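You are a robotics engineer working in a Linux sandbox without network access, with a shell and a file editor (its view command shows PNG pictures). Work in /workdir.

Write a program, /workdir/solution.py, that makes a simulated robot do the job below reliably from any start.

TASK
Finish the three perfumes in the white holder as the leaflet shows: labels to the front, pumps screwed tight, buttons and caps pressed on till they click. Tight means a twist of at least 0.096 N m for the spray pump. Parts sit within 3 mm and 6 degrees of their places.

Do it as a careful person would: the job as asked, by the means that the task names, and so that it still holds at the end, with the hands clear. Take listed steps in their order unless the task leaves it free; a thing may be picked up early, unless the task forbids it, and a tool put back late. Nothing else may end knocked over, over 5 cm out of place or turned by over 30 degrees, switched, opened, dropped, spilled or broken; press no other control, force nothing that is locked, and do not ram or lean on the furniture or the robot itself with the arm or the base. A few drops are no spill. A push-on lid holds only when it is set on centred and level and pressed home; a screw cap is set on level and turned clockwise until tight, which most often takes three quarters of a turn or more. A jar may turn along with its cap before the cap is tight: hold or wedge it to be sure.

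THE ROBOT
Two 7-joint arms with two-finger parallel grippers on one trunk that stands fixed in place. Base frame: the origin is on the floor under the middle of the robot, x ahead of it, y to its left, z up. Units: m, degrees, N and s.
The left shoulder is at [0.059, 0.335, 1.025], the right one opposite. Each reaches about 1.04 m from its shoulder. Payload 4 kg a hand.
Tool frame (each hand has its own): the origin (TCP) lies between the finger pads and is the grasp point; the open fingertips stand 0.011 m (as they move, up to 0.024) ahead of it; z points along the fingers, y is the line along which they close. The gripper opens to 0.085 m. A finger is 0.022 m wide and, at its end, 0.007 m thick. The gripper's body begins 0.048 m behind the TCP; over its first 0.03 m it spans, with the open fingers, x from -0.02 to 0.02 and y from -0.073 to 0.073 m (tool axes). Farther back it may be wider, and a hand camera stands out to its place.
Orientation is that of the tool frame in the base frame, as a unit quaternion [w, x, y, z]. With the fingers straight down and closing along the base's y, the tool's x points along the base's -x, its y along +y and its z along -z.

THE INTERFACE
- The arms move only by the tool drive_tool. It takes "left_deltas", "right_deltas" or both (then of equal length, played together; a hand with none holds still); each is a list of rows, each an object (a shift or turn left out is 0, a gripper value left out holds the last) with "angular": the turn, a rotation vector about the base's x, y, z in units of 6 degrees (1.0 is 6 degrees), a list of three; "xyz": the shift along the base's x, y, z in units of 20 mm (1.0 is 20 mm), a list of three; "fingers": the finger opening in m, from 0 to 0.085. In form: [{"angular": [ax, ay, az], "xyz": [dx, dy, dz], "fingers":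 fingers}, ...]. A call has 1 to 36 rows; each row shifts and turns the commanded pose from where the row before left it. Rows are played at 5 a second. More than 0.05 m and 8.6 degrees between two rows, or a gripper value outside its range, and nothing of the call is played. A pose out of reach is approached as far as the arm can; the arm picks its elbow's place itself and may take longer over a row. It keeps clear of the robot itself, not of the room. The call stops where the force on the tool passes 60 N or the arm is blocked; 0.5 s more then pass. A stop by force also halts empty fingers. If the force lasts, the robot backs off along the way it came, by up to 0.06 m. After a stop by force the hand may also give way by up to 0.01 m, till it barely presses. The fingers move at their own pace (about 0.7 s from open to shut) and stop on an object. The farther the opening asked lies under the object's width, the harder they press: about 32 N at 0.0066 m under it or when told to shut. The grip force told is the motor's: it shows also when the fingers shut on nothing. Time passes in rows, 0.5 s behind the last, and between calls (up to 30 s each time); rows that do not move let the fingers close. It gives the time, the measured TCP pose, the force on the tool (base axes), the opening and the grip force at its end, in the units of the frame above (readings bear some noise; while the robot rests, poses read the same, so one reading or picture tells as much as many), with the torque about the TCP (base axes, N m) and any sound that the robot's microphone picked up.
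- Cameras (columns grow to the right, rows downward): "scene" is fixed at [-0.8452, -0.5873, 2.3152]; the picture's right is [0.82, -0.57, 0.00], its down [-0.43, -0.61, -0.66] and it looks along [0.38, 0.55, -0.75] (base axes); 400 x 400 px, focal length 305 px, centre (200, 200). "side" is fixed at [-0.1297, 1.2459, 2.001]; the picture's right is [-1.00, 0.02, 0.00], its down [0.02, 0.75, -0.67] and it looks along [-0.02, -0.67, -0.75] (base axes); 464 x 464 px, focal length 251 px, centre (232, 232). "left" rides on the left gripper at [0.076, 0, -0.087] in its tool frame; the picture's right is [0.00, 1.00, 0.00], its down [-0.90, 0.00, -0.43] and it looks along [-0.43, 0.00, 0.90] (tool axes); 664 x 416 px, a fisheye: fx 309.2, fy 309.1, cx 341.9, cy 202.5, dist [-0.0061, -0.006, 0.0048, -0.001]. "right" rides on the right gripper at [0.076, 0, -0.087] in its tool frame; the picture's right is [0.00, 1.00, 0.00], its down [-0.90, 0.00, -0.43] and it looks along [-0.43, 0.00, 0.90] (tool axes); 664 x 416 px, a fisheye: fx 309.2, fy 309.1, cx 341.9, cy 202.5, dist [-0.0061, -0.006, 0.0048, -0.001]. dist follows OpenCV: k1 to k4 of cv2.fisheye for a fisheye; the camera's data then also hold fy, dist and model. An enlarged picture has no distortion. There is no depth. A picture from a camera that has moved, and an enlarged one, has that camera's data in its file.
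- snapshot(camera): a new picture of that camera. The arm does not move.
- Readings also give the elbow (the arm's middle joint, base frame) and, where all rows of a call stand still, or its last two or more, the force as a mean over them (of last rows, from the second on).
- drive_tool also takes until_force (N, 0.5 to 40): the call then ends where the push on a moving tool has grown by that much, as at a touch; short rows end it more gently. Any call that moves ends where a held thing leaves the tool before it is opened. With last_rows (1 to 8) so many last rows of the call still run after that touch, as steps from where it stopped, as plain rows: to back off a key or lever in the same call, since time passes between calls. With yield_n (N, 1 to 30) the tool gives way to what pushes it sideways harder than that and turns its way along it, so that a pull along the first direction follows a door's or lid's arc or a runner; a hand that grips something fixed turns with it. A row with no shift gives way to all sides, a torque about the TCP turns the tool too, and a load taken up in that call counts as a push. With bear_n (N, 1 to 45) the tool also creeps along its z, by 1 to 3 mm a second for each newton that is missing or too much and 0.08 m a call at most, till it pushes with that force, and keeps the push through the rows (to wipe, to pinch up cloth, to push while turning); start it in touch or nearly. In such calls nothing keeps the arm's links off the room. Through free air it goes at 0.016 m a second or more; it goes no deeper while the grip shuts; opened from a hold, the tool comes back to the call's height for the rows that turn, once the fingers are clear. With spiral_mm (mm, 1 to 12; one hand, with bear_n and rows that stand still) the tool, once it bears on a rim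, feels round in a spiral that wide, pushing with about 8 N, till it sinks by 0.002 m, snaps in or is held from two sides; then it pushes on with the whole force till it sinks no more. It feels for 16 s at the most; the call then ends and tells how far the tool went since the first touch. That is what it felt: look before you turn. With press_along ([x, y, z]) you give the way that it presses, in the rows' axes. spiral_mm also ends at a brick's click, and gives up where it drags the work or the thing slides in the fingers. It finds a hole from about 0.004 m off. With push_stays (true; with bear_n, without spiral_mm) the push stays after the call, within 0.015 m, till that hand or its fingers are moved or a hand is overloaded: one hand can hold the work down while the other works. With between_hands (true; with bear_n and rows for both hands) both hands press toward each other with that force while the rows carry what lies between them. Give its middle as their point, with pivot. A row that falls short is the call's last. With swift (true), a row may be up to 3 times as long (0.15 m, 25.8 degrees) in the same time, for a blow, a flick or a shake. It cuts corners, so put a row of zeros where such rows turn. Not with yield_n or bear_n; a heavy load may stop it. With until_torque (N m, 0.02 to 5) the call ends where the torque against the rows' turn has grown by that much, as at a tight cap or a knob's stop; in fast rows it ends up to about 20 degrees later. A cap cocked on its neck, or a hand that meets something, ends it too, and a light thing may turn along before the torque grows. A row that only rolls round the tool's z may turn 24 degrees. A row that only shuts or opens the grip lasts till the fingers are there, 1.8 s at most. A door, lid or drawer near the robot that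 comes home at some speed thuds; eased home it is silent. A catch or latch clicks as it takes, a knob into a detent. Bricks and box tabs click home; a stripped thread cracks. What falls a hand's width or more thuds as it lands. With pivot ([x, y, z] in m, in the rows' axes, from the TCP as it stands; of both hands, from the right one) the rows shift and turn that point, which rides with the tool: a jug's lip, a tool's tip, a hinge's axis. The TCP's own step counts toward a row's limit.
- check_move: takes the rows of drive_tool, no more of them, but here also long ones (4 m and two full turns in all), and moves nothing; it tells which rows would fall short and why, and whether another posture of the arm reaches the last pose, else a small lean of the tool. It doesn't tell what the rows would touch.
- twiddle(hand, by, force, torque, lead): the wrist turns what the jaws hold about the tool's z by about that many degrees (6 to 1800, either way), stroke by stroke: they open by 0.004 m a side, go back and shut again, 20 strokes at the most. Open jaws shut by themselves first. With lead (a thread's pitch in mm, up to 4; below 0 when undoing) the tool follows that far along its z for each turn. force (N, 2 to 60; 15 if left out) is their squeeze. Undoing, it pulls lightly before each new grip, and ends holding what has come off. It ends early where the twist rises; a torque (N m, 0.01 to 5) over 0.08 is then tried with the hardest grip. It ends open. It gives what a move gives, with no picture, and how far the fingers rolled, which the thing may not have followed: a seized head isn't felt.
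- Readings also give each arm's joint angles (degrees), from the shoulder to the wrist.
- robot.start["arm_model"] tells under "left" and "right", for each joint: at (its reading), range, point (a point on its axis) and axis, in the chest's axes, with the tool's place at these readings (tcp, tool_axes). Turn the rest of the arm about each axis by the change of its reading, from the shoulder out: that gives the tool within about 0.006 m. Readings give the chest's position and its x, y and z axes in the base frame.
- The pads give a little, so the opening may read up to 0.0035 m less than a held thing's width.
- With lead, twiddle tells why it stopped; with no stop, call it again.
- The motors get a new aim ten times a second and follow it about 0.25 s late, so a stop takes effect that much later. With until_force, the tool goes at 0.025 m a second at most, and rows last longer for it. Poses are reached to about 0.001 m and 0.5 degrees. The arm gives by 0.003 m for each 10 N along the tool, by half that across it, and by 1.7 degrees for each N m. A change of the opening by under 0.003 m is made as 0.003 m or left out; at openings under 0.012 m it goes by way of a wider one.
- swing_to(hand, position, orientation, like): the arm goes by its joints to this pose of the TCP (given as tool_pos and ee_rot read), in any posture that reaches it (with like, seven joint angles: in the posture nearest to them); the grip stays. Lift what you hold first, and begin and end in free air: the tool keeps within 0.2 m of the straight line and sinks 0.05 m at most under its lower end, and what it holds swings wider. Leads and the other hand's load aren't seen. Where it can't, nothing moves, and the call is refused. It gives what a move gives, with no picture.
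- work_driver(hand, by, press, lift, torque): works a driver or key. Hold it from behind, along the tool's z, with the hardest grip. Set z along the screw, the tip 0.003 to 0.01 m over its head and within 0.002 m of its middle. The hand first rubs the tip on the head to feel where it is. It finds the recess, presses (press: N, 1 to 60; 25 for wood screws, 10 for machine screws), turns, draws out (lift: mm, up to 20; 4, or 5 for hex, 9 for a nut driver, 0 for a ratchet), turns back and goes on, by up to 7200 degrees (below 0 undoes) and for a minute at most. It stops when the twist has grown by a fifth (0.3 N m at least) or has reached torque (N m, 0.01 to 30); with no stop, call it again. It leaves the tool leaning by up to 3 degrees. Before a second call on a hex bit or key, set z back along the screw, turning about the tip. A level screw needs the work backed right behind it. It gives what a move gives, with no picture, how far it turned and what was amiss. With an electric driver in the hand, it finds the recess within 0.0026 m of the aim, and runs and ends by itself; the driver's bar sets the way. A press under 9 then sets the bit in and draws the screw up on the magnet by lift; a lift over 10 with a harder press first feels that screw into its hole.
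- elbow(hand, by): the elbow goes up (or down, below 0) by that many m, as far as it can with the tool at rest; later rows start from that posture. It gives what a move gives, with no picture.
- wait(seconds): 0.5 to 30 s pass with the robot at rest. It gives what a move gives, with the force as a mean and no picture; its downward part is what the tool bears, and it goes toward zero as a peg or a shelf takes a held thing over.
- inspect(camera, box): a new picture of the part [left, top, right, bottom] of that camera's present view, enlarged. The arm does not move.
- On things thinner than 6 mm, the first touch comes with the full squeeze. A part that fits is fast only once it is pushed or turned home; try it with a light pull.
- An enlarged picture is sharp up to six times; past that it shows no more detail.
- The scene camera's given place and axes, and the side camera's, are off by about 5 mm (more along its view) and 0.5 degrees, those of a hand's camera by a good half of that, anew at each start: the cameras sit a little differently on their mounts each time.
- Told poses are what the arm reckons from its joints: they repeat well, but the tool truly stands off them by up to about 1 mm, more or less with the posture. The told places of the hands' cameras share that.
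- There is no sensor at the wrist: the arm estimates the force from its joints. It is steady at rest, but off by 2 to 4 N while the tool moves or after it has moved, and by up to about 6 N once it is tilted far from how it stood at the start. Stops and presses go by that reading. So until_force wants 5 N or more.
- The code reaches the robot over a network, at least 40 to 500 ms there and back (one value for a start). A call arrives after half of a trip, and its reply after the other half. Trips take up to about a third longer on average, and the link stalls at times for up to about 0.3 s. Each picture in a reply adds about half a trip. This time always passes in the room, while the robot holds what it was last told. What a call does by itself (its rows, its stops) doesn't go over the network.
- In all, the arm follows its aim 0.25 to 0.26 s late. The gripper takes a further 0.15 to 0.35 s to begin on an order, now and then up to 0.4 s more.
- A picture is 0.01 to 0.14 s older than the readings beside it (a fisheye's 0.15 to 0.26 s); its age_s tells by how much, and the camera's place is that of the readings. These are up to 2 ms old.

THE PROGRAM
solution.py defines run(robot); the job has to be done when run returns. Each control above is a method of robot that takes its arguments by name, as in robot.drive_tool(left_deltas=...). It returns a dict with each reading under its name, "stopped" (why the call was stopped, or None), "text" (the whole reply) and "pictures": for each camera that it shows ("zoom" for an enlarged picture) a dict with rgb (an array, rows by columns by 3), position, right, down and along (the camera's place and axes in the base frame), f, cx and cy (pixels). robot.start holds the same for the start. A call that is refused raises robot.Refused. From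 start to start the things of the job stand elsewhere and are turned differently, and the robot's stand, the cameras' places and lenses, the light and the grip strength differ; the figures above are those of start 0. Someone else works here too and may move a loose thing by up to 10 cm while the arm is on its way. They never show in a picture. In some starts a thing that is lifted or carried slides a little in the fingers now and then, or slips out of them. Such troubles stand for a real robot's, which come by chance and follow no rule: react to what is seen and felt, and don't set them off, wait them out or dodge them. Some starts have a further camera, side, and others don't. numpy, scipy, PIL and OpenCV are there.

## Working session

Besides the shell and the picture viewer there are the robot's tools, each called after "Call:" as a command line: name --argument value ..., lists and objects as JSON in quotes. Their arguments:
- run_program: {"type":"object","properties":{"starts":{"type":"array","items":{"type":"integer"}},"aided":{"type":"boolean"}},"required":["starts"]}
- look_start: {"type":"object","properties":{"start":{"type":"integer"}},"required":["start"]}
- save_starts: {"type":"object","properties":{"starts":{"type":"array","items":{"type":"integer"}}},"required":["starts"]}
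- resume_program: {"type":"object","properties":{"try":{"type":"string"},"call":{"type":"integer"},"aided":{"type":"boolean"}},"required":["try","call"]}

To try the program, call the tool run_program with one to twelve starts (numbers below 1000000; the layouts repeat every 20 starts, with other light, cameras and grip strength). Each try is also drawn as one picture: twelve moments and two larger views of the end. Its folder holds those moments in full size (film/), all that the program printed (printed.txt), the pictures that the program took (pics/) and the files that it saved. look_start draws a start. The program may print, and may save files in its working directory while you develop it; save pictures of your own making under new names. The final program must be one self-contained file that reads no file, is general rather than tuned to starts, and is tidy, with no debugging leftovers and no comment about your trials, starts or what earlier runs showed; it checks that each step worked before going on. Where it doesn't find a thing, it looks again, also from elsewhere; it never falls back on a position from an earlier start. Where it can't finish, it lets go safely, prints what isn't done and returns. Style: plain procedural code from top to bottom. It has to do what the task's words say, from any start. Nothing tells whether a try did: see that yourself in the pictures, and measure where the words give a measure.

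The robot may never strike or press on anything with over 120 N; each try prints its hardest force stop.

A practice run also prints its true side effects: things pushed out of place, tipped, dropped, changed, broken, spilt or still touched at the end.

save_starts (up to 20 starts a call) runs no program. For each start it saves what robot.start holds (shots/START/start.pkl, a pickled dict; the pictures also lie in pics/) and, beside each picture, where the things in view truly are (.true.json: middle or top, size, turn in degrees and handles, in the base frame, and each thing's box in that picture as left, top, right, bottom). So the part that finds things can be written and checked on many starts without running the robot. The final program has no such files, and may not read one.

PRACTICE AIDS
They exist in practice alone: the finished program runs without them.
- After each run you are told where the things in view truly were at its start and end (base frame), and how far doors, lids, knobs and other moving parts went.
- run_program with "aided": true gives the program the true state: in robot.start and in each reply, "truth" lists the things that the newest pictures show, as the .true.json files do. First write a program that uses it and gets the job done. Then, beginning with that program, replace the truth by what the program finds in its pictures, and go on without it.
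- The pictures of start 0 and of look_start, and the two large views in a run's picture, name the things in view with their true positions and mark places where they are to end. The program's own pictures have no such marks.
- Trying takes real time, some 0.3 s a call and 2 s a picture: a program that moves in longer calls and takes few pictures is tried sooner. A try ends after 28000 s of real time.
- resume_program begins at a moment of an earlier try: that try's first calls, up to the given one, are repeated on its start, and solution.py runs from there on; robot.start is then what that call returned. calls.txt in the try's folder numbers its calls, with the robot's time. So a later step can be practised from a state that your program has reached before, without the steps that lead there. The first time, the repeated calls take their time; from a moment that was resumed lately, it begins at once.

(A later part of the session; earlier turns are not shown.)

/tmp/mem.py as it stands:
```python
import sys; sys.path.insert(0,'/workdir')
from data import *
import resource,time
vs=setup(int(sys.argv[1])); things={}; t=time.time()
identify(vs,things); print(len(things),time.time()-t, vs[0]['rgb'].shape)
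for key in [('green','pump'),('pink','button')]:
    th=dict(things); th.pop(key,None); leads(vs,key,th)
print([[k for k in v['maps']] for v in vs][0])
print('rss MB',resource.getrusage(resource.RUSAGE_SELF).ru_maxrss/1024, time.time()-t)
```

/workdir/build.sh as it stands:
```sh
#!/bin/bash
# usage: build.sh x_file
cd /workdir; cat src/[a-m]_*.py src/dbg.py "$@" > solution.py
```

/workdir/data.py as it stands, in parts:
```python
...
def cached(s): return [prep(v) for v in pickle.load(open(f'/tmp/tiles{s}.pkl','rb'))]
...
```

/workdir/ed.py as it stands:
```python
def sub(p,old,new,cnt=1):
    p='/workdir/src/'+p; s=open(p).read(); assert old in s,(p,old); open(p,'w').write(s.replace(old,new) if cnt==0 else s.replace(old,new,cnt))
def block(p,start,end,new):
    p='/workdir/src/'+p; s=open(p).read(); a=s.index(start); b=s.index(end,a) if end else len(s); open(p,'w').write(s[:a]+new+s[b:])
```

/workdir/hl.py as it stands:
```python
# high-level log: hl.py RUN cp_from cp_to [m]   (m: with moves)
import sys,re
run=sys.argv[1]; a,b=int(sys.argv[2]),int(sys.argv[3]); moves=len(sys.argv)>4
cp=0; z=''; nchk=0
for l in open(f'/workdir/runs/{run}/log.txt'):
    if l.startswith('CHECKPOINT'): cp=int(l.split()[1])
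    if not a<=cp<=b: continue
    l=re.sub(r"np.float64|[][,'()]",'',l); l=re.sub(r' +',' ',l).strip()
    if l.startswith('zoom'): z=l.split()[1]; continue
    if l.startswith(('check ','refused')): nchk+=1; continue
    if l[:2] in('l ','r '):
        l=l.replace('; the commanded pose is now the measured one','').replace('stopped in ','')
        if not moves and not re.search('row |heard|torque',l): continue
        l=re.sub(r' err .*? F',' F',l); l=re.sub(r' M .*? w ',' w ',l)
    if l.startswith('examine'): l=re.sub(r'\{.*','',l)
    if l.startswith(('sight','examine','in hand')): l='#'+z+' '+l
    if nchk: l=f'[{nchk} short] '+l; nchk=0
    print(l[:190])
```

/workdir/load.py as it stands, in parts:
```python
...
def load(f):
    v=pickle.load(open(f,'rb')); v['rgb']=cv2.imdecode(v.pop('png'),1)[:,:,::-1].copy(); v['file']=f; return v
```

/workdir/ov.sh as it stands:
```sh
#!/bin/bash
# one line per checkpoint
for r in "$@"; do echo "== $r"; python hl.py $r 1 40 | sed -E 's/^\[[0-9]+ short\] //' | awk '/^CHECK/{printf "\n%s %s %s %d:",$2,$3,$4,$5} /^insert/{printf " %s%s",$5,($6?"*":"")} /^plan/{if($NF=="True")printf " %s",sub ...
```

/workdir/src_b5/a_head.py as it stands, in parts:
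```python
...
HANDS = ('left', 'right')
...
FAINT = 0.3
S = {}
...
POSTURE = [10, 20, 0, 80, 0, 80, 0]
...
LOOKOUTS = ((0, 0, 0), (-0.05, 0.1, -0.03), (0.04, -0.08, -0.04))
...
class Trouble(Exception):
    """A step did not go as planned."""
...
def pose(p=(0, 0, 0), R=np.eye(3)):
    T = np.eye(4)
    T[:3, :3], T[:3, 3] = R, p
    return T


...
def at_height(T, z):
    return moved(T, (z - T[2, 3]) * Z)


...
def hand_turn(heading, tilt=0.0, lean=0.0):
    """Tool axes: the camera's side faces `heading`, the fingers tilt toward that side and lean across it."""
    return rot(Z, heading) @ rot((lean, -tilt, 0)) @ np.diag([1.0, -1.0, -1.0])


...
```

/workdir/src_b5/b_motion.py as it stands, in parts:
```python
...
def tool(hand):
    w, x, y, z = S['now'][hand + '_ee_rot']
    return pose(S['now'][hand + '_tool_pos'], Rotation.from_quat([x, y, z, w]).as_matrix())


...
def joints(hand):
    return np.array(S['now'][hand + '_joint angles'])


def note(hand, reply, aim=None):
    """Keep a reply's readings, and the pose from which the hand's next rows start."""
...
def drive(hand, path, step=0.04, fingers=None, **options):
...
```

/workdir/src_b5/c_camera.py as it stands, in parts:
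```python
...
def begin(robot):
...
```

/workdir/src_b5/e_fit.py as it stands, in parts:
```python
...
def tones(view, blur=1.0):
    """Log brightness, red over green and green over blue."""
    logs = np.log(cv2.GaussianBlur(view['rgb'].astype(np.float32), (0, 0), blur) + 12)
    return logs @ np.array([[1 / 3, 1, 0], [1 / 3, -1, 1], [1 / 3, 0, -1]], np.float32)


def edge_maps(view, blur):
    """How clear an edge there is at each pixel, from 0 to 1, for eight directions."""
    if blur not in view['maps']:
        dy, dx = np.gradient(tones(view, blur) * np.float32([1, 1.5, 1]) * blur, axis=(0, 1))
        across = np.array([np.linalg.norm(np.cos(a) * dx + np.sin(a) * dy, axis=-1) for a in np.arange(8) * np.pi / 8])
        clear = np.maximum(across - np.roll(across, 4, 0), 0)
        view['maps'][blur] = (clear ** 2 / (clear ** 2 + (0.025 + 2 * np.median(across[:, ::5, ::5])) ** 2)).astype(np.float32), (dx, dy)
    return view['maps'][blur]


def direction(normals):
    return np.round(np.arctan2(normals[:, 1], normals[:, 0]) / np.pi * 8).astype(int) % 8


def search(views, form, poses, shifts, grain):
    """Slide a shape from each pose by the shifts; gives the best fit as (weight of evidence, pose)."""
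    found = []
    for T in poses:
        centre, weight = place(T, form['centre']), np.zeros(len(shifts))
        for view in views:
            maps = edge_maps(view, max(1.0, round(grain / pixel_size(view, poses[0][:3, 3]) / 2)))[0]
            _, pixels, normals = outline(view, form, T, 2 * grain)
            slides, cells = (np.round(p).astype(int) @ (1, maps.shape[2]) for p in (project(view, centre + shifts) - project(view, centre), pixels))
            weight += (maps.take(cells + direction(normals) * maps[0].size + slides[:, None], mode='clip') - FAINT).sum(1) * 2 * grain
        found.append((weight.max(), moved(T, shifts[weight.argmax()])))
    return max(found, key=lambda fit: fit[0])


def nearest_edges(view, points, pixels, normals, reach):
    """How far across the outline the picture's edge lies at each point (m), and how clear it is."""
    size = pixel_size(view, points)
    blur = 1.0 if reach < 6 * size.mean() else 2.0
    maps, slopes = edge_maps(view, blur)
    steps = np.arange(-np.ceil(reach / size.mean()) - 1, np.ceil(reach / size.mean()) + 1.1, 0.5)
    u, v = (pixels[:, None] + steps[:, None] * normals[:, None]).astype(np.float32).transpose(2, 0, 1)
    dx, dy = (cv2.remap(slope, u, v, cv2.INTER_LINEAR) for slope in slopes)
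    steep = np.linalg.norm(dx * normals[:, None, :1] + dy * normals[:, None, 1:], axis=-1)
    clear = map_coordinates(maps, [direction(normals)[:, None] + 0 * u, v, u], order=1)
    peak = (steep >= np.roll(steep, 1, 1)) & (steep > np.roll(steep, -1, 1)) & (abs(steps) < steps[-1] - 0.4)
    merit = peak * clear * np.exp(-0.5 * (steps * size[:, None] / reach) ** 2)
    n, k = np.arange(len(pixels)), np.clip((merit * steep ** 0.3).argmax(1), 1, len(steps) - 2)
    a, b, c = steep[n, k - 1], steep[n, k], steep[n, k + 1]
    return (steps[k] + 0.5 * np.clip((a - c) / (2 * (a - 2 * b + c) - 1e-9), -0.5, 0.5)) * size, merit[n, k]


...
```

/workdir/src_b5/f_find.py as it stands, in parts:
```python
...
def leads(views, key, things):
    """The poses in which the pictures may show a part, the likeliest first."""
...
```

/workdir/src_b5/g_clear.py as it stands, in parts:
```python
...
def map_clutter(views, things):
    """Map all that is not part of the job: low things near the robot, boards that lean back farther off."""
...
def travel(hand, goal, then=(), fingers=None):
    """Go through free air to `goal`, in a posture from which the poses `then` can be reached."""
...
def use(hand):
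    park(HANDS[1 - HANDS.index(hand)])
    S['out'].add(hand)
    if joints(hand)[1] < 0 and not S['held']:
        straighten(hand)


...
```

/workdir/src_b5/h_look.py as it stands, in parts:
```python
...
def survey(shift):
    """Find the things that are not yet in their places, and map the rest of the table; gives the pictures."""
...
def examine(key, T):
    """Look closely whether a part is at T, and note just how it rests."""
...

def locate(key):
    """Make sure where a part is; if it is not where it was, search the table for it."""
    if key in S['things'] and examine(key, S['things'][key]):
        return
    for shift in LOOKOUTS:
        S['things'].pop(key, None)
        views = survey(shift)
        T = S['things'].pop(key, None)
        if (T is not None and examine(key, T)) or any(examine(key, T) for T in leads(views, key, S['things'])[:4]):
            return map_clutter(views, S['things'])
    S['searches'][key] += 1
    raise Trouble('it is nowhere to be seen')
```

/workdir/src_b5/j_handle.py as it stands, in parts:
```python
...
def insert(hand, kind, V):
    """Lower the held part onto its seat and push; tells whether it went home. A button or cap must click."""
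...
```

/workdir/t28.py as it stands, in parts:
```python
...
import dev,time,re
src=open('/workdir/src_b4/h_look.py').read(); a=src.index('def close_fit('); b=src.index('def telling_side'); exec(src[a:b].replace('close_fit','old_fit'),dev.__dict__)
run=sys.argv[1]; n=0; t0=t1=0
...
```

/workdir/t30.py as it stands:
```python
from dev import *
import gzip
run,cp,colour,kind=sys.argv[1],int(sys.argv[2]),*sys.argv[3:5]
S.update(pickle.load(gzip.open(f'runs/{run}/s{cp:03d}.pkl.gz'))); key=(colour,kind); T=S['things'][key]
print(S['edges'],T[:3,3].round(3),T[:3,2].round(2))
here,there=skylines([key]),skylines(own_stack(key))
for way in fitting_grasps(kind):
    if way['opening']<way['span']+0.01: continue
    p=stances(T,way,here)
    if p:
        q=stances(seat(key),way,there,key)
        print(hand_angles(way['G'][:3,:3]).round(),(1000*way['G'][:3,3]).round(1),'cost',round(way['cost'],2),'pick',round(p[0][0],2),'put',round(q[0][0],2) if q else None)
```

```bash
cd /workdir && cat > /tmp/e1.py <<'E'
import sys; sys.path.insert(0,'/workdir')
from ed import *
block('e_fit.py','def edge_maps(','def direction(','''def edge_maps(view, blur):
    """How clear an edge there is at each pixel, from 0 to 255, for eight directions; and the slopes of the tones."""
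    if blur not in view['maps']:
        dy, dx = np.gradient(tones(view, blur) * np.float32([1, 1.5, 1]) * blur, axis=(0, 1))
        across = np.array([np.linalg.norm(np.cos(a) * dx + np.sin(a) * dy, axis=-1) for a in np.float32(np.arange(8) * np.pi / 8)])
        clear = np.maximum(across - np.roll(across, 4, 0), 0) ** 2
        clear /= clear + (0.025 + 2 * np.median(across[:, ::5, ::5])) ** 2
        view['maps'][blur] = np.uint8(255 * clear + 0.5), np.int16(15000 * dx), np.int16(15000 * dy)
    return view['maps'][blur]


''')
sub('e_fit.py',"weight += (maps.take(cells + direction(normals) * maps[0].size + slides[:, None], mode='clip') - FAINT).sum(1) * 2 * grain",
 "clear = maps.take(cells + direction(normals) * maps[0].size + slides[:, None], mode='clip').sum(1) / 255\n            weight += (clear - FAINT * len(cells)) * 2 * grain")
sub('e_fit.py',"maps, slopes = edge_maps(view, blur)","maps, *slopes = edge_maps(view, blur)")
sub('e_fit.py',"clear = map_coordinates(maps, [direction(normals)[:, None] + 0 * u, v, u], order=1)","clear = map_coordinates(maps, [direction(normals)[:, None] + 0 * u, v, u], float, order=1) / 255")
block('h_look.py','def locate(',None,'''def search_table(key, shift):
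    """Survey the table for a part, and look closely at whatever may be it; tells whether it was found."""
    S['things'].pop(key, None)
    views = survey(shift)
    T = S['things'].pop(key, None)
    if (T is not None and examine(key, T)) or any(examine(key, T) for T in leads(views, key, S['things'])[:4]):
        map_clutter(views, S['things'])
    return key in S['things']


def locate(key):
    """Make sure where a part is; if it is not where it was, search the table for it."""
    if not (key in S['things'] and examine(key, S['things'][key])) and not any(search_table(key, shift) for shift in LOOKOUTS):
        S['searches'][key] += 1
        raise Trouble('it is nowhere to be seen')
''')
E
python /tmp/e1.py && python /tmp/mem.py 10 && python - <<'E'
import sys; sys.path.insert(0,'/workdir')
from data import *
import resource
print('base',resource.getrusage(resource.RUSAGE_SELF).ru_maxrss/1024)
vs=cached(10)
for b in (1.0,2.0,4.0):
    dy,dx=np.gradient(tones(vs[2], b) * np.float32([1, 1.5, 1]) * b, axis=(0, 1)); print(abs(dx).max(),abs(dy).max(),dx.dtype)
E
```

```text
13 6.701204299926758 (664, 664, 3)
['shades', 'foreign', (-0.4, -0.5, 0.18), (-0.12, 0.12, 0.0), (0.1, 0.33, -0.43), (-0.53, -0.62, 0.27), (-0.39, 0.28, -0.93), (-0.6, 0.35, -0.15), (-0.68, -0.19, 0.06), (-0.73, 0.0, -0.36), 1.0, (-0.3, 0.08, 0.28), (-0.05, -0.06, -0.23), (-1.0, -0.06, -0.25)]
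rss MB 268.7421875 16.64736008644104
base 80.82421875
0.4731356 0.4371742 float32
0.5420823 0.46566153 float32
0.48677254 0.4669752 float32
```

```bash
cd /workdir && ./ov.sh 027_start50 027_start55 | cut -c1-160 | head -40; python t30.py 027_start50 5 green pump; python t30.py 027_start55 8 green pump
```

```text
== 027_start50

1 purple bottle 41: lT 0.8
2 green bottle 101: lT 2.0
3 pink bottle 144: lT 1.8
4 purple pump 189: rT 2.9
5 green pump 317: rT T:   a move was stopped: stopped in row 5 right hand: the held thing left the tool; the commanded pose is now the measured one
6 pink pump 352:
== 027_start55

1 purple bottle 39: lT 1.2
2 green bottle 100: lF
3 pink bottle 135: lT 1.9
4 green bottle 175: lT 1.9
5 purple pump 217: lT 2.7
6 green pump 343: lF
7 pink pump 382: lT 2.8
8 green pump 504: rT T:   a move was stopped: stopped in row 12 right hand: the held thing left the tool; the commanded pose is now the measured one
9 green pump 537: lF
10 green pump 620: rT 2.6
11 purple button 751: lT 0.1*
12 green button 793: lT 0.2*
13 pink button 835: lF
14 pink button 869: lT -0.5*
15 purple cap 914: T:   it is nowhere to be seen
16 green cap 1017: T:   it is nowhere to be seen rT 0.2*
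17 pink cap 1155: rT 0.0*
18 purple cap 1204:
19 purple cap 1204:
20 purple cap 1204:
21 purple cap 1204:
22 purple cap 1204:
23 purple cap 1204:
24 purple cap 1204:
(np.float64(0.48800000000000016), np.float64(-0.46399999999999975)) [ 0.539 -0.273  0.755] [-0.92 -0.29 -0.25]
[ 0. 80.  0.] [-21.7   0.   19.5] cost 2.47 pick 1.14 put 0.7
[ 0. 80.  0.] [-19.2   0.   19.5] cost 0.91 pick 1.76 put 0.7
[ 0. 80.  0.] [-19.2   0.   22.5] cost 1.44 pick 1.75 put 0.7
[ 0. 90.  0.] [-20.1   0.   15.5] cost 0.86 pick 1.36 put 1.03
[ 0. 90.  0.] [-17.6   0.   15.5] cost 0.59 pick 2.07 put 1.03
[ 0. 90.  0.] [-20.1   0.   18.5] cost 1.32 pick 1.33 put 1.03
[ 0. 90.  0.] [-17.6   0.   18.5] cost 1.05 pick 1.67 put 1.03
[  0. -80.   0.] [21.7  0.  19.5] cost 2.47 pick 0.14 put 3.9
[  0. -80.   0.] [19.2  0.  19.5] cost 0.91 pick 0.14 put 3.91
[  0. -80.   0.] [19.2  0.  22.5] cost 1.44 pick 0.14 put 3.91
[  0. -90.   0.] [20.1  0.  15.5] cost 0.86 pick 0.36 put None
[  0. -90.   0.] [17.6  0.  15.5] cost 0.59 pick 0.45 put None
[  0. -90.   0.] [20.1  0.  18.5] cost 1.32 pick 0.05 put None
[  0. -90.   0.] [17.6  0.  18.5] cost 1.05 pick 0.05 put None
(np.float64(0.48800000000000016), np.float64(-0.36399999999999966)) [ 0.545 -0.057  0.755] [ 0.68 -0.68 -0.25]
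[ 0. 80.  0.] [-21.7   0.   19.5] cost 2.47 pick 0.19 put 0.7
[ 0. 80.  0.] [-19.2   0.   19.5] cost 0.91 pick 0.19 put 0.7
[ 0. 80.  0.] [-19.2   0.   22.5] cost 1.44 pick 1.19 put 0.7
[ 0. 90.  0.] [-20.1   0.   15.5] cost 0.86 pick 0.1 put 2.03
[ 0. 90.  0.] [-17.6   0.   15.5] cost 0.59 pick 0.1 put 2.03
[ 0. 90.  0.] [-20.1   0.   18.5] cost 1.32 pick 0.1 put 1.03
[ 0. 90.  0.] [-17.6   0.   18.5] cost 1.05 pick 0.1 put 1.03
[  0. -80.   0.] [21.7  0.  19.5] cost 2.47 pick 0.4 put 4.08
[  0. -80.   0.] [19.2  0.  19.5] cost 0.91 pick 0.4 put 4.08
[  0. -80.   0.] [19.2  0.  22.5] cost 1.44 pick 0.4 put 3.77
[  0. -90.   0.] [20.1  0.  15.5] cost 0.86 pick 0.31 put None
[  0. -90.   0.] [17.6  0.  15.5] cost 0.59 pick 0.31 put None
[  0. -90.   0.] [20.1  0.  18.5] cost 1.32 pick 0.31 put None
[  0. -90.   0.] [17.6  0.  18.5] cost 1.05 pick 0.31 put None
```

```bash
cd /workdir && cat t32.py; python t32.py 2>&1 | cut -c1-220 | head -50; python - <<'E'
import pickle,numpy as np
s=pickle.load(open('/workdir/shots/0/start.pkl','rb'))
for h in ('left','right'):
    m=s['arm_model'][h]
    print(h); 
    for k,v in m.items(): print(' ',k,np.round(v,3).tolist())
E
```

```text
import re,glob
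for f in sorted(glob.glob('runs/027_*/log.txt')):
    prev={}; out=[]; n=m=0; low=9
    for l in open(f):
        g=re.match(r'\s+([lr]) ([\d.]+) \[(.*?)\] \[(.*?)\] .* J ([-\d ]+);',l)
        if g:
            J=list(map(int,g[5].split())); h=g[1]; a=eval(g[4])
            if abs(a[1])>45: prev[h]=(prev.get(h,(False,))[0],J,g[3],g[4]); continue
            odd=J[5]<-15 and abs(J[4])>60; n+=1; m+=odd
            if odd and not prev.get(h,(False,))[0]: out.append(f"   {h} {g[2]} {prev[h][3]} {prev[h][1]} -> {g[3]} | {g[4]} {J}")
            prev[h]=(odd,J,g[3],g[4])
    print(f[5:16],m,'/',n,len(out)); print('\n'.join(out[:1])) if out else 0
027_start41 50 / 413 3
   r 944.6 14.7, 89.5, 0.5 [-1, 99, -83, 111, 10, -95, 87] -> 0.4321, -0.1023, 0.9501 | 0.2, 40.2, -0.1 [1, 67, -105, 128, -86, -113, 54]
027_start42 194 / 350 2
   r 186.7 30.1, 39.8, -0.2 [10, 23, -23, 114, -110, -9, 114] -> 0.616, 0.1035, 0.9494 | -23.2, 19.7, -0.4 [39, 57, -23, 36, -141, -83, 102]
027_start43 13 / 373 1
   r 1041.9 0.0, 89.4, 0.5 [85, 76, 57, 84, 89, 31, -163] -> 0.7007, -0.3923, 0.9503 | 29.9, 39.6, 0.3 [-41, 40, -37, 89, 169, -28, -124]
027_start45 17 / 372 3
   r 773.7 -1.3, 89.0, 2.5 [32, 81, -58, 77, -24, -100, 59] -> 0.4612, -0.5191, 1.0492 | 0.0, -0.0, 0.2 [-64, 59, -108, 81, -120, -109, 152]
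027_start47 52 / 284 2
   r 452.8 1.0, 89.8, -1.1 [33, 62, -25, 101, -42, -91, 29] -> 0.4592, -0.52, 1.0505 | 0.3, 0.0, 0.3 [-68, 43, -86, 81, -137, -93, 167]
027_start50 0 / 220 0
027_start51 67 / 395 4
   l 841.3 -15.8, 90.1, 0.3 [-29, 97, -76, 127, 14, -84, 83] -> 0.3698, 0.2697, 0.9507 | 60.0, 39.8, -0.1 [-3, 36, -74, 123, -120, -91, 19]
027_start53 55 / 303 4
   r 430.7 15.4, 79.7, 0.3 [21, 58, -37, 105, -30, -75, 38] -> 0.4599, -0.5208, 1.05 | 0.0, -0.0, 0.2 [-67, 37, -76, 81, -143, -88, 172]
027_start54 84 / 375 3
   r 461.3 0.6, 90.0, -1.0 [51, 60, -4, 92, -55, -77, 24] -> 0.4599, -0.5211, 1.0502 | 0.3, 0.2, 0.3 [-66, 35, -73, 81, -146, -87, 175]
027_start55 11 / 501 1
   l 918.4 -14.5, 89.9, 0.1 [65, 96, 80, 131, -11, -81, -86] -> 0.6191, 0.225, 0.9492 | -30.0, 39.8, -0.1 [49, 72, 108, 113, 73, -102, -88]
027_start64 39 / 384 3
   r 839.5 -30.0, 40.0, 0.3 [108, 23, 47, 121, 31, 49, -114] -> 0.5016, -0.3003, 0.9499 | 30.3, 40.1, -0.1 [43, 25, 76, 132, 95, -57, -60]
027_start66 83 / 338 4
   r 454.5 -1.0, 88.5, 0.5 [91, 101, 91, 110, 10, -18, -111] -> 0.686, -0.0188, 0.8968 | 27.0, -0.2, -0.1 [35, 70, 62, 22, 122, -99, -168]
left
  at [-9.71, 20.1, -25.89, 93.13, 9.24, 68.88, 161.84]
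  range [[-175.0, 175.0], [-126.0, 126.0], [-175.0, 175.0], [2.0, 145.0], [-175.0, 175.0], [-117.0, 117.0], [-175.0, 175.0]]
  point [[0.06, 0.33, -0.128], [0.059, 0.335, 0.0], [0.129, 0.354, 0.198], [0.199, 0.36, 0.396], [0.382, 0.293, 0.322], [0.476, 0.262, 0.284], [0.476, 0.262, 0.116]]
  axis [[0.0, 0.0, -1.0], [-0.169, 0.986, 0.0], [0.339, 0.058, 0.939], [0.252, 0.956, -0.15], [0.887, -0.29, -0.36], [0.311, 0.95, -0.0], [0.0, -0.0, -1.0]]Traceback (most recent call last):
  File "<stdin>", line 6, in <module>
    return _wrapfunc(a, 'round', decimals=decimals, out=out)
    return _wrapit(obj, method, *args, **kwds)
    result = getattr(arr, method)(*args, **kwds)
numpy._core._exceptions._UFuncOutputCastingError: Cannot cast ufunc 'multiply' output from dtype('float64') to dtype('bool') with casting rule 'same_kind'
```

```bash
cd /workdir && cat > src/x_exp8.py <<'E'

def run(robot):
    begin(robot)
    for hand in HANDS:
        use(hand)
        side = np.sign(S['shoulder'][hand][1])
        for y, heading, tilt, flip in ((0.08, 0, 90, 0), (-0.08, -15, 90, 0), (0, -15, 80, 0), (0, 0, 90, 1), (0.08, 15, 90, 1), (-0.08, 0, 70, 1), (0.3, -30, 90, 1)):
            travel(hand, pose((0.6, side * 0.2, 0.95), hand_turn(0, 0)))
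            ok = travel(hand, pose((0.66, side * y, 0.9), hand_turn(side * heading, tilt)))
            if flip:
                travel(hand, pose((0.46, side * 0.52, 1.05), hand_turn(0)))
            print(hand, y, heading, tilt, flip, ok, joints(hand).round(), S['now'][hand + '_elbow'])
            t = S['now']['t']
            drive(hand, [at_height(tool(hand), max(tool(hand)[2, 3], 1.03))])
            for p, a in (((0.5, side * 0.27, 1.06), 0), ((0.66, side * 0.27, 1.12), 50), ((0.58, side * 0.27, 1.2), 70)):
                x, yy, z, w = Rotation.from_matrix(hand_turn(0, a)).as_quat()
                try:
                    r = note(hand, robot.swing_to(hand=hand, position=list(p), orientation=[w, x, yy, z], like=POSTURE))
                    print('   ok', a, round(r['t'] - t), joints(hand).round(), r['stopped'])
                    break
                except robot.Refused as e:
                    print('   refused', a, str(e)[:150])
E
./build.sh src/x_exp8.py
```

```text
(no output)
```

Call:
run_program --starts '[0]'

```text
start 0: the program ran to its end; ended at 241 s after 126 calls; force stops 0; side effects: none; picture: runs/028_start0/film.png
truly, at the start (base frame, m): square bottle middle [0.78, 0.209, 0.78], turned -178.0 degrees; square bottle middle [0.613, 0.537, 0.78], turned -172.0 degrees; square bottle middle [0.611, 0.6, 0.78], turned 16.0 degrees; spray pump middle [0.539, -0.154, 0.787], turned -94.0 degrees; spray button middle [0.545, 0.279, 0.748], turned -57.0 degrees; tall overcap middle [0.668, -0.116, 0.756], turned 134.0 degrees; spray pump middle [0.579, 0.067, 0.757], turned -81.0 degrees; spray button middle [0.569, 0.167, 0.748], turned -61.0 degrees; tall overcap middle [0.683, 0.026, 0.756], turned 174.0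 degrees; spray pump middle [0.543, -0.096, 0.787], turned -94.0 degrees; spray button middle [0.616, 0.24, 0.746], turned 130.0 degrees; tall overcap middle [0.745, -0.093, 0.756], turned -113.0 degrees; pump rest middle [0.543, -0.096, 0.77], turned -94.0 degrees
truly, at the end (base frame, m): square bottle middle [0.78, 0.209, 0.78], turned -178.0 degrees; square bottle middle [0.613, 0.537, 0.78], turned -172.0 degrees; square bottle middle [0.611, 0.6, 0.78], turned 16.0 degrees; spray pump middle [0.539, -0.154, 0.787], turned -94.0 degrees; spray button middle [0.545, 0.279, 0.748], turned -57.0 degrees; tall overcap middle [0.668, -0.116, 0.756], turned 134.0 degrees; spray pump middle [0.579, 0.067, 0.757], turned -81.0 degrees; spray button middle [0.569, 0.167, 0.748], turned -61.0 degrees; tall overcap middle [0.683, 0.026, 0.756], turned 174.0 degrees; spray pump middle [0.543, -0.096, 0.787], turned -94.0 degrees; spray button middle [0.616, 0.24, 0.746], turned 130.0 degrees; tall overcap middle [0.745, -0.093, 0.756], turned -113.0 degrees; pump rest middle [0.543, -0.096, 0.77], turned -94.0 degrees; pressure gauge middle [0.605, 0.715, 0.766], turned -90.0 degrees; gauge rest middle [0.605, 0.715, 0.748], turned -90.0 degrees
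left 0.08 0 90 0 True [ 78.  80.  54. 117. -44. -51. -40.] [0.157, -0.0742, 1.093]
   ok 0 9 [12. 19.  7. 81. -2. 80. -6.] None
left -0.08 -15 90 0 True [ 89.  93.  71. 105. -34. -37. -58.] [0.077, -0.0899, 1.0001]
   ok 0 9 [13. 18.  8. 82. -3. 80. -5.] None
left 0 -15 80 0 True [ 74.  69.  52. 117. -19. -53. -43.] [0.1751, -0.0481, 1.17]
   ok 0 8 [13. 18.  8. 82. -2. 80. -6.] None
left 0 0 90 1 True [-44.  21. -28.  82.  10.  79.  17.] [0.163, 0.44, 1.4179]
   ok 0 4 [12. 19.  6. 81. -2. 80. -6.] None
left 0.08 15 90 1 True [-44.  21. -26.  82.   8.  78.  18.] [0.1621, 0.4359, 1.4191]
   ok 0 4 [12. 18.  7. 81. -2. 80. -6.] None
left -0.08 0 70 1 True [-21.  19.   7.  83.  -2.  78.  28.] [0.1849, 0.3839, 1.4231]
   ok 0 3 [11. 19.  4. 81. -2. 80. -6.] None
left 0.3 -30 90 1 True [-56.  25. -47.  82.  18.  81.   9.] [0.151, 0.4789, 1.408]
   ok 0 5 [12. 19.  7. 81. -2. 80. -6.] None
right 0.08 0 90 0 True [ 87.  98.  74. 117. -30. -33. -71.] [0.0899, 0.0847, 0.963]
   ok 0 8 [ 9. 18.  2. 81. -1. 80. -7.] None
right -0.08 -15 90 0 True [ 89.  93.  72. 105. -32. -37. -61.] [0.078, 0.09, 0.9989]
   ok 0 9 [10. 18.  3. 81. -1. 80. -7.] None
right 0 -15 80 0 True [ 74.  70.  52. 117. -18. -53. -45.] [0.1739, 0.049, 1.1678]
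   ok 0 8 [10. 18.  4. 82. -1. 80. -7.] None
right 0 0 90 1 True [-45.  22. -28.  82.  10.  80.  17.] [0.1631, -0.441, 1.4171]
   ok 0 4 [ 9. 18.  2. 82. -1. 80. -7.] None
right 0.08 15 90 1 True [-43.  21. -25.  82.   8.  79.  18.] [0.1631, -0.4329, 1.4198]
   ok 0 4 [ 8. 19.  2. 81. -1. 80. -7.] None
right -0.08 0 70 1 True [-23.  18.   3.  84.  -1.  78.  26.] [0.1801, -0.3869, 1.4239]
   ok 0 4 [12. 18.  6. 82. -2. 80. -6.] None
right 0.3 -30 90 1 True [-55.  25. -45.  81.  18.  81.  10.] [0.1529, -0.4761, 1.4081]
   ok 0 4 [ 9. 19.  2. 81. -1. 80. -7.] None
```

```bash
cd /workdir && grep -n -B8 -A6 "found no way" runs/027_start53/log.txt | cut -c1-260 | sed -E 's/err .* J /J /' | head -40; grep -c "found no way" runs/02[4-7]_*/log.txt | grep -v ':0'
```

```text
476-plan ('purple', 'cap') 0.9901 right True 0.032 0.043 [128.0, -20.0, -0.0] [30.0, 70.0, -0.0] [-12.0, 0.0, 38.0] True
477-    l 876.4 [0.4622, 0.2032, 0.9493] [-59.7, 39.6, 0.5] J -60 35 -73 124 4 19 52 ;  
478-    l 880.0 [0.4603, 0.5204, 1.0498] [-0.1, -0.2, 0.3] J -52 23 -40 81 15 80 11 ;  
479-    check 24 right hand would fall short: row 6, 7, 8, 9, 10, 11, 12, 13, 14, 15, 16, 17 (row 6: joint 6, 7 at its end (1 is at the shoulder); short by 0.043 m and
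480-    check 26 right hand would fall short: row 7, 8, 9, 10, 11, 12, 13, 14, 15, 16, 17, 18, 19 (row 7: joint 6, 7 at its end (1 is at the shoulder); short by 0.002 
481-    check 25 right hand would fall short: row 21, 22, 23, 24, 25 (row 21: joint 5, 7 at its end (1 is at the shoulder); short by 0.015 m and 3.0 degrees; another p
482-    check 26 right hand would fall short: row 22, 23, 24, 25, 26 (row 22: joint 5, 7 at its end (1 is at the shoulder); short by 0.014 m and 3.0 degrees; another p
483-    r 882.4 [0.4603, -0.5195, 1.0494] [0.1, -0.0, -0.2] J -65 56 -104 81 -122 -106 154 ;  
484:TROUBLE purple cap it found no way there; nothing moved
485-    r 884.4 [0.4607, -0.5189, 1.0999] [0.1, -0.0, -0.2] J -64 50 -101 73 -127 -109 160 ;  
486-CHECKPOINT 11 ('green', 'cap') 884.4 cpu 58
487-    r 887.4 [0.752, -0.289, 0.9496] [30.4, 39.6, -0.5] J -40 74 -95 83 -94 -58 164 ;  
488-    r 888.6 [0.7519, -0.2891, 0.9102] [30.2, 39.8, -0.6] J -41 77 -92 85 -90 -55 161 ;  
489-    r 890.1 [0.7518, -0.2891, 0.9102] [30.2, 39.8, -0.6] J -41 77 -92 85 -90 -55 161 ;  
490-  zoom 73 right ('green', 'cap')
runs/027_start53/log.txt:1
```

```bash
cd /workdir && cat > src/x_exp8.py <<'E'

def quat(R):
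    x, y, z, w = Rotation.from_matrix(R).as_quat()
    return [w, x, y, z]

def run(robot):
    begin(robot)
    hand = 'right'
    use(hand)
    side = -1
    for y, heading, tilt, like, goal in ((-0.08, 15, 80, [21, 58, -37, 105, -30, -75, 38], 0), (-0.08, 0, 90, [33, 62, -25, 101, -42, -91, 29], 0), (0, 0, 90, [32, 81, -58, 77, -24, -100, 59], 0), (-0.16, 15, 90, [-1, 99, -83, 111, 10, -95, 87], 1), (-0.16, 15, 90, [-1, 99, -83, 111, 10, -95, 87], 2), (0, 0, 90, [32, 81, -58, 77, -24, -100, 59], 2)):
        try:
            note(hand, robot.swing_to(hand=hand, position=[0.66, y, 0.97], orientation=quat(hand_turn(heading, tilt)), like=like))
        except robot.Refused as e:
            print('setup refused'); continue
        if goal == 0: travel(hand, pose((0.46, side * 0.52, 1.05), hand_turn(0)))
        if goal == 1: travel(hand, pose((0.43, -0.1, 0.95), hand_turn(0, 40))); travel(hand, pose((0.6, -0.1, 0.95), hand_turn(0, 0)))
        print(hand, y, heading, tilt, goal, joints(hand).round(), S['now'][hand + '_elbow'])
        t = S['now']['t']
        drive(hand, [at_height(tool(hand), max(tool(hand)[2, 3], 1.03))])
        for p, a in (((0.5, side * 0.27, 1.06), 0), ((0.66, side * 0.27, 1.12), 50), ((0.58, side * 0.27, 1.2), 70)):
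            try:
                r = note(hand, robot.swing_to(hand=hand, position=list(p), orientation=quat(hand_turn(0, a)), like=POSTURE))
                print('   ok', a, round(r['t'] - t), joints(hand).round(), r['stopped'])
                break
            except robot.Refused as e:
                print('   refused', a, str(e)[:150])
E
./build.sh src/x_exp8.py
```

```text
(no output)
```

Call:
run_program --starts '[0]'

```text
start 0: the program ran to its end; ended at 148 s after 30 calls; force stops 0; side effects: none; picture: runs/029_start0/film.png
truly, at the start (base frame, m): square bottle middle [0.78, 0.209, 0.78], turned -178.0 degrees; square bottle middle [0.613, 0.537, 0.78], turned -172.0 degrees; square bottle middle [0.611, 0.6, 0.78], turned 16.0 degrees; spray pump middle [0.539, -0.154, 0.787], turned -94.0 degrees; spray button middle [0.545, 0.279, 0.748], turned -57.0 degrees; tall overcap middle [0.668, -0.116, 0.756], turned 134.0 degrees; spray pump middle [0.579, 0.067, 0.757], turned -81.0 degrees; spray button middle [0.569, 0.167, 0.748], turned -61.0 degrees; tall overcap middle [0.683, 0.026, 0.756], turned 174.0 degrees; spray pump middle [0.543, -0.096, 0.787], turned -94.0 degrees; spray button middle [0.616, 0.24, 0.746], turned 130.0 degrees; tall overcap middle [0.745, -0.093, 0.756], turned -113.0 degrees; pump rest middle [0.543, -0.096, 0.77], turned -94.0 degrees
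truly, at the end (base frame, m): square bottle middle [0.78, 0.209, 0.78], turned -178.0 degrees; square bottle middle [0.613, 0.537, 0.78], turned -172.0 degrees; square bottle middle [0.611, 0.6, 0.78], turned 16.0 degrees; spray pump middle [0.539, -0.154, 0.787], turned -94.0 degrees; spray button middle [0.545, 0.279, 0.748], turned -57.0 degrees; tall overcap middle [0.668, -0.116, 0.756], turned 134.0 degrees; spray pump middle [0.579, 0.067, 0.757], turned -81.0 degrees; spray button middle [0.569, 0.167, 0.748], turned -61.0 degrees; tall overcap middle [0.683, 0.026, 0.756], turned 174.0 degrees; spray pump middle [0.543, -0.096, 0.787], turned -94.0 degrees; spray button middle [0.616, 0.24, 0.746], turned 130.0 degrees; tall overcap middle [0.745, -0.093, 0.756], turned -113.0 degrees; pump rest middle [0.543, -0.096, 0.77], turned -94.0 degrees; pressure gauge middle [0.605, 0.715, 0.766], turned -90.0 degrees; gauge rest middle [0.605, 0.715, 0.748], turned -90.0 degrees
right -0.08 15 80 0 [-14.  19.  16.  84.  -5.  78.  30.] [0.1899, -0.369, 1.4228]
   ok 0 4 [ 9. 19.  2. 81. -1. 80. -7.] None
right -0.08 0 90 0 [ -67.   35.  -72.   82. -147.  -87.  176.] [0.1441, -0.5502, 1.374]
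   ok 0 16 [ 9. 18.  1. 81. -0. 80. -7.] None
right 0 0 90 0 [ -68.   49.  -95.   82. -130.  -98.  161.] [0.1658, -0.6238, 1.3068]
   ok 0 13 [ 8. 19.  1. 81. -0. 80. -7.] None
right -0.16 15 90 1 [  -3.   68.  -93.   60. -108. -103.  121.] [0.4481, -0.3631, 1.1848]
   ok 0 12 [10. 19.  3. 81. -1. 80. -7.] None
right -0.16 15 90 2 [-25.  78. -63. 130.   9. -89.  62.] [0.429, -0.5118, 1.114]
   ok 0 10 [ 8. 18.  1. 81. -0. 80. -7.] None
right 0 0 90 2 [ 26.  62. -35. 107. -37. -97.  34.] [0.396, -0.177, 1.227]
   ok 0 10 [10. 18.  3. 81. -1. 80. -7.] None
```

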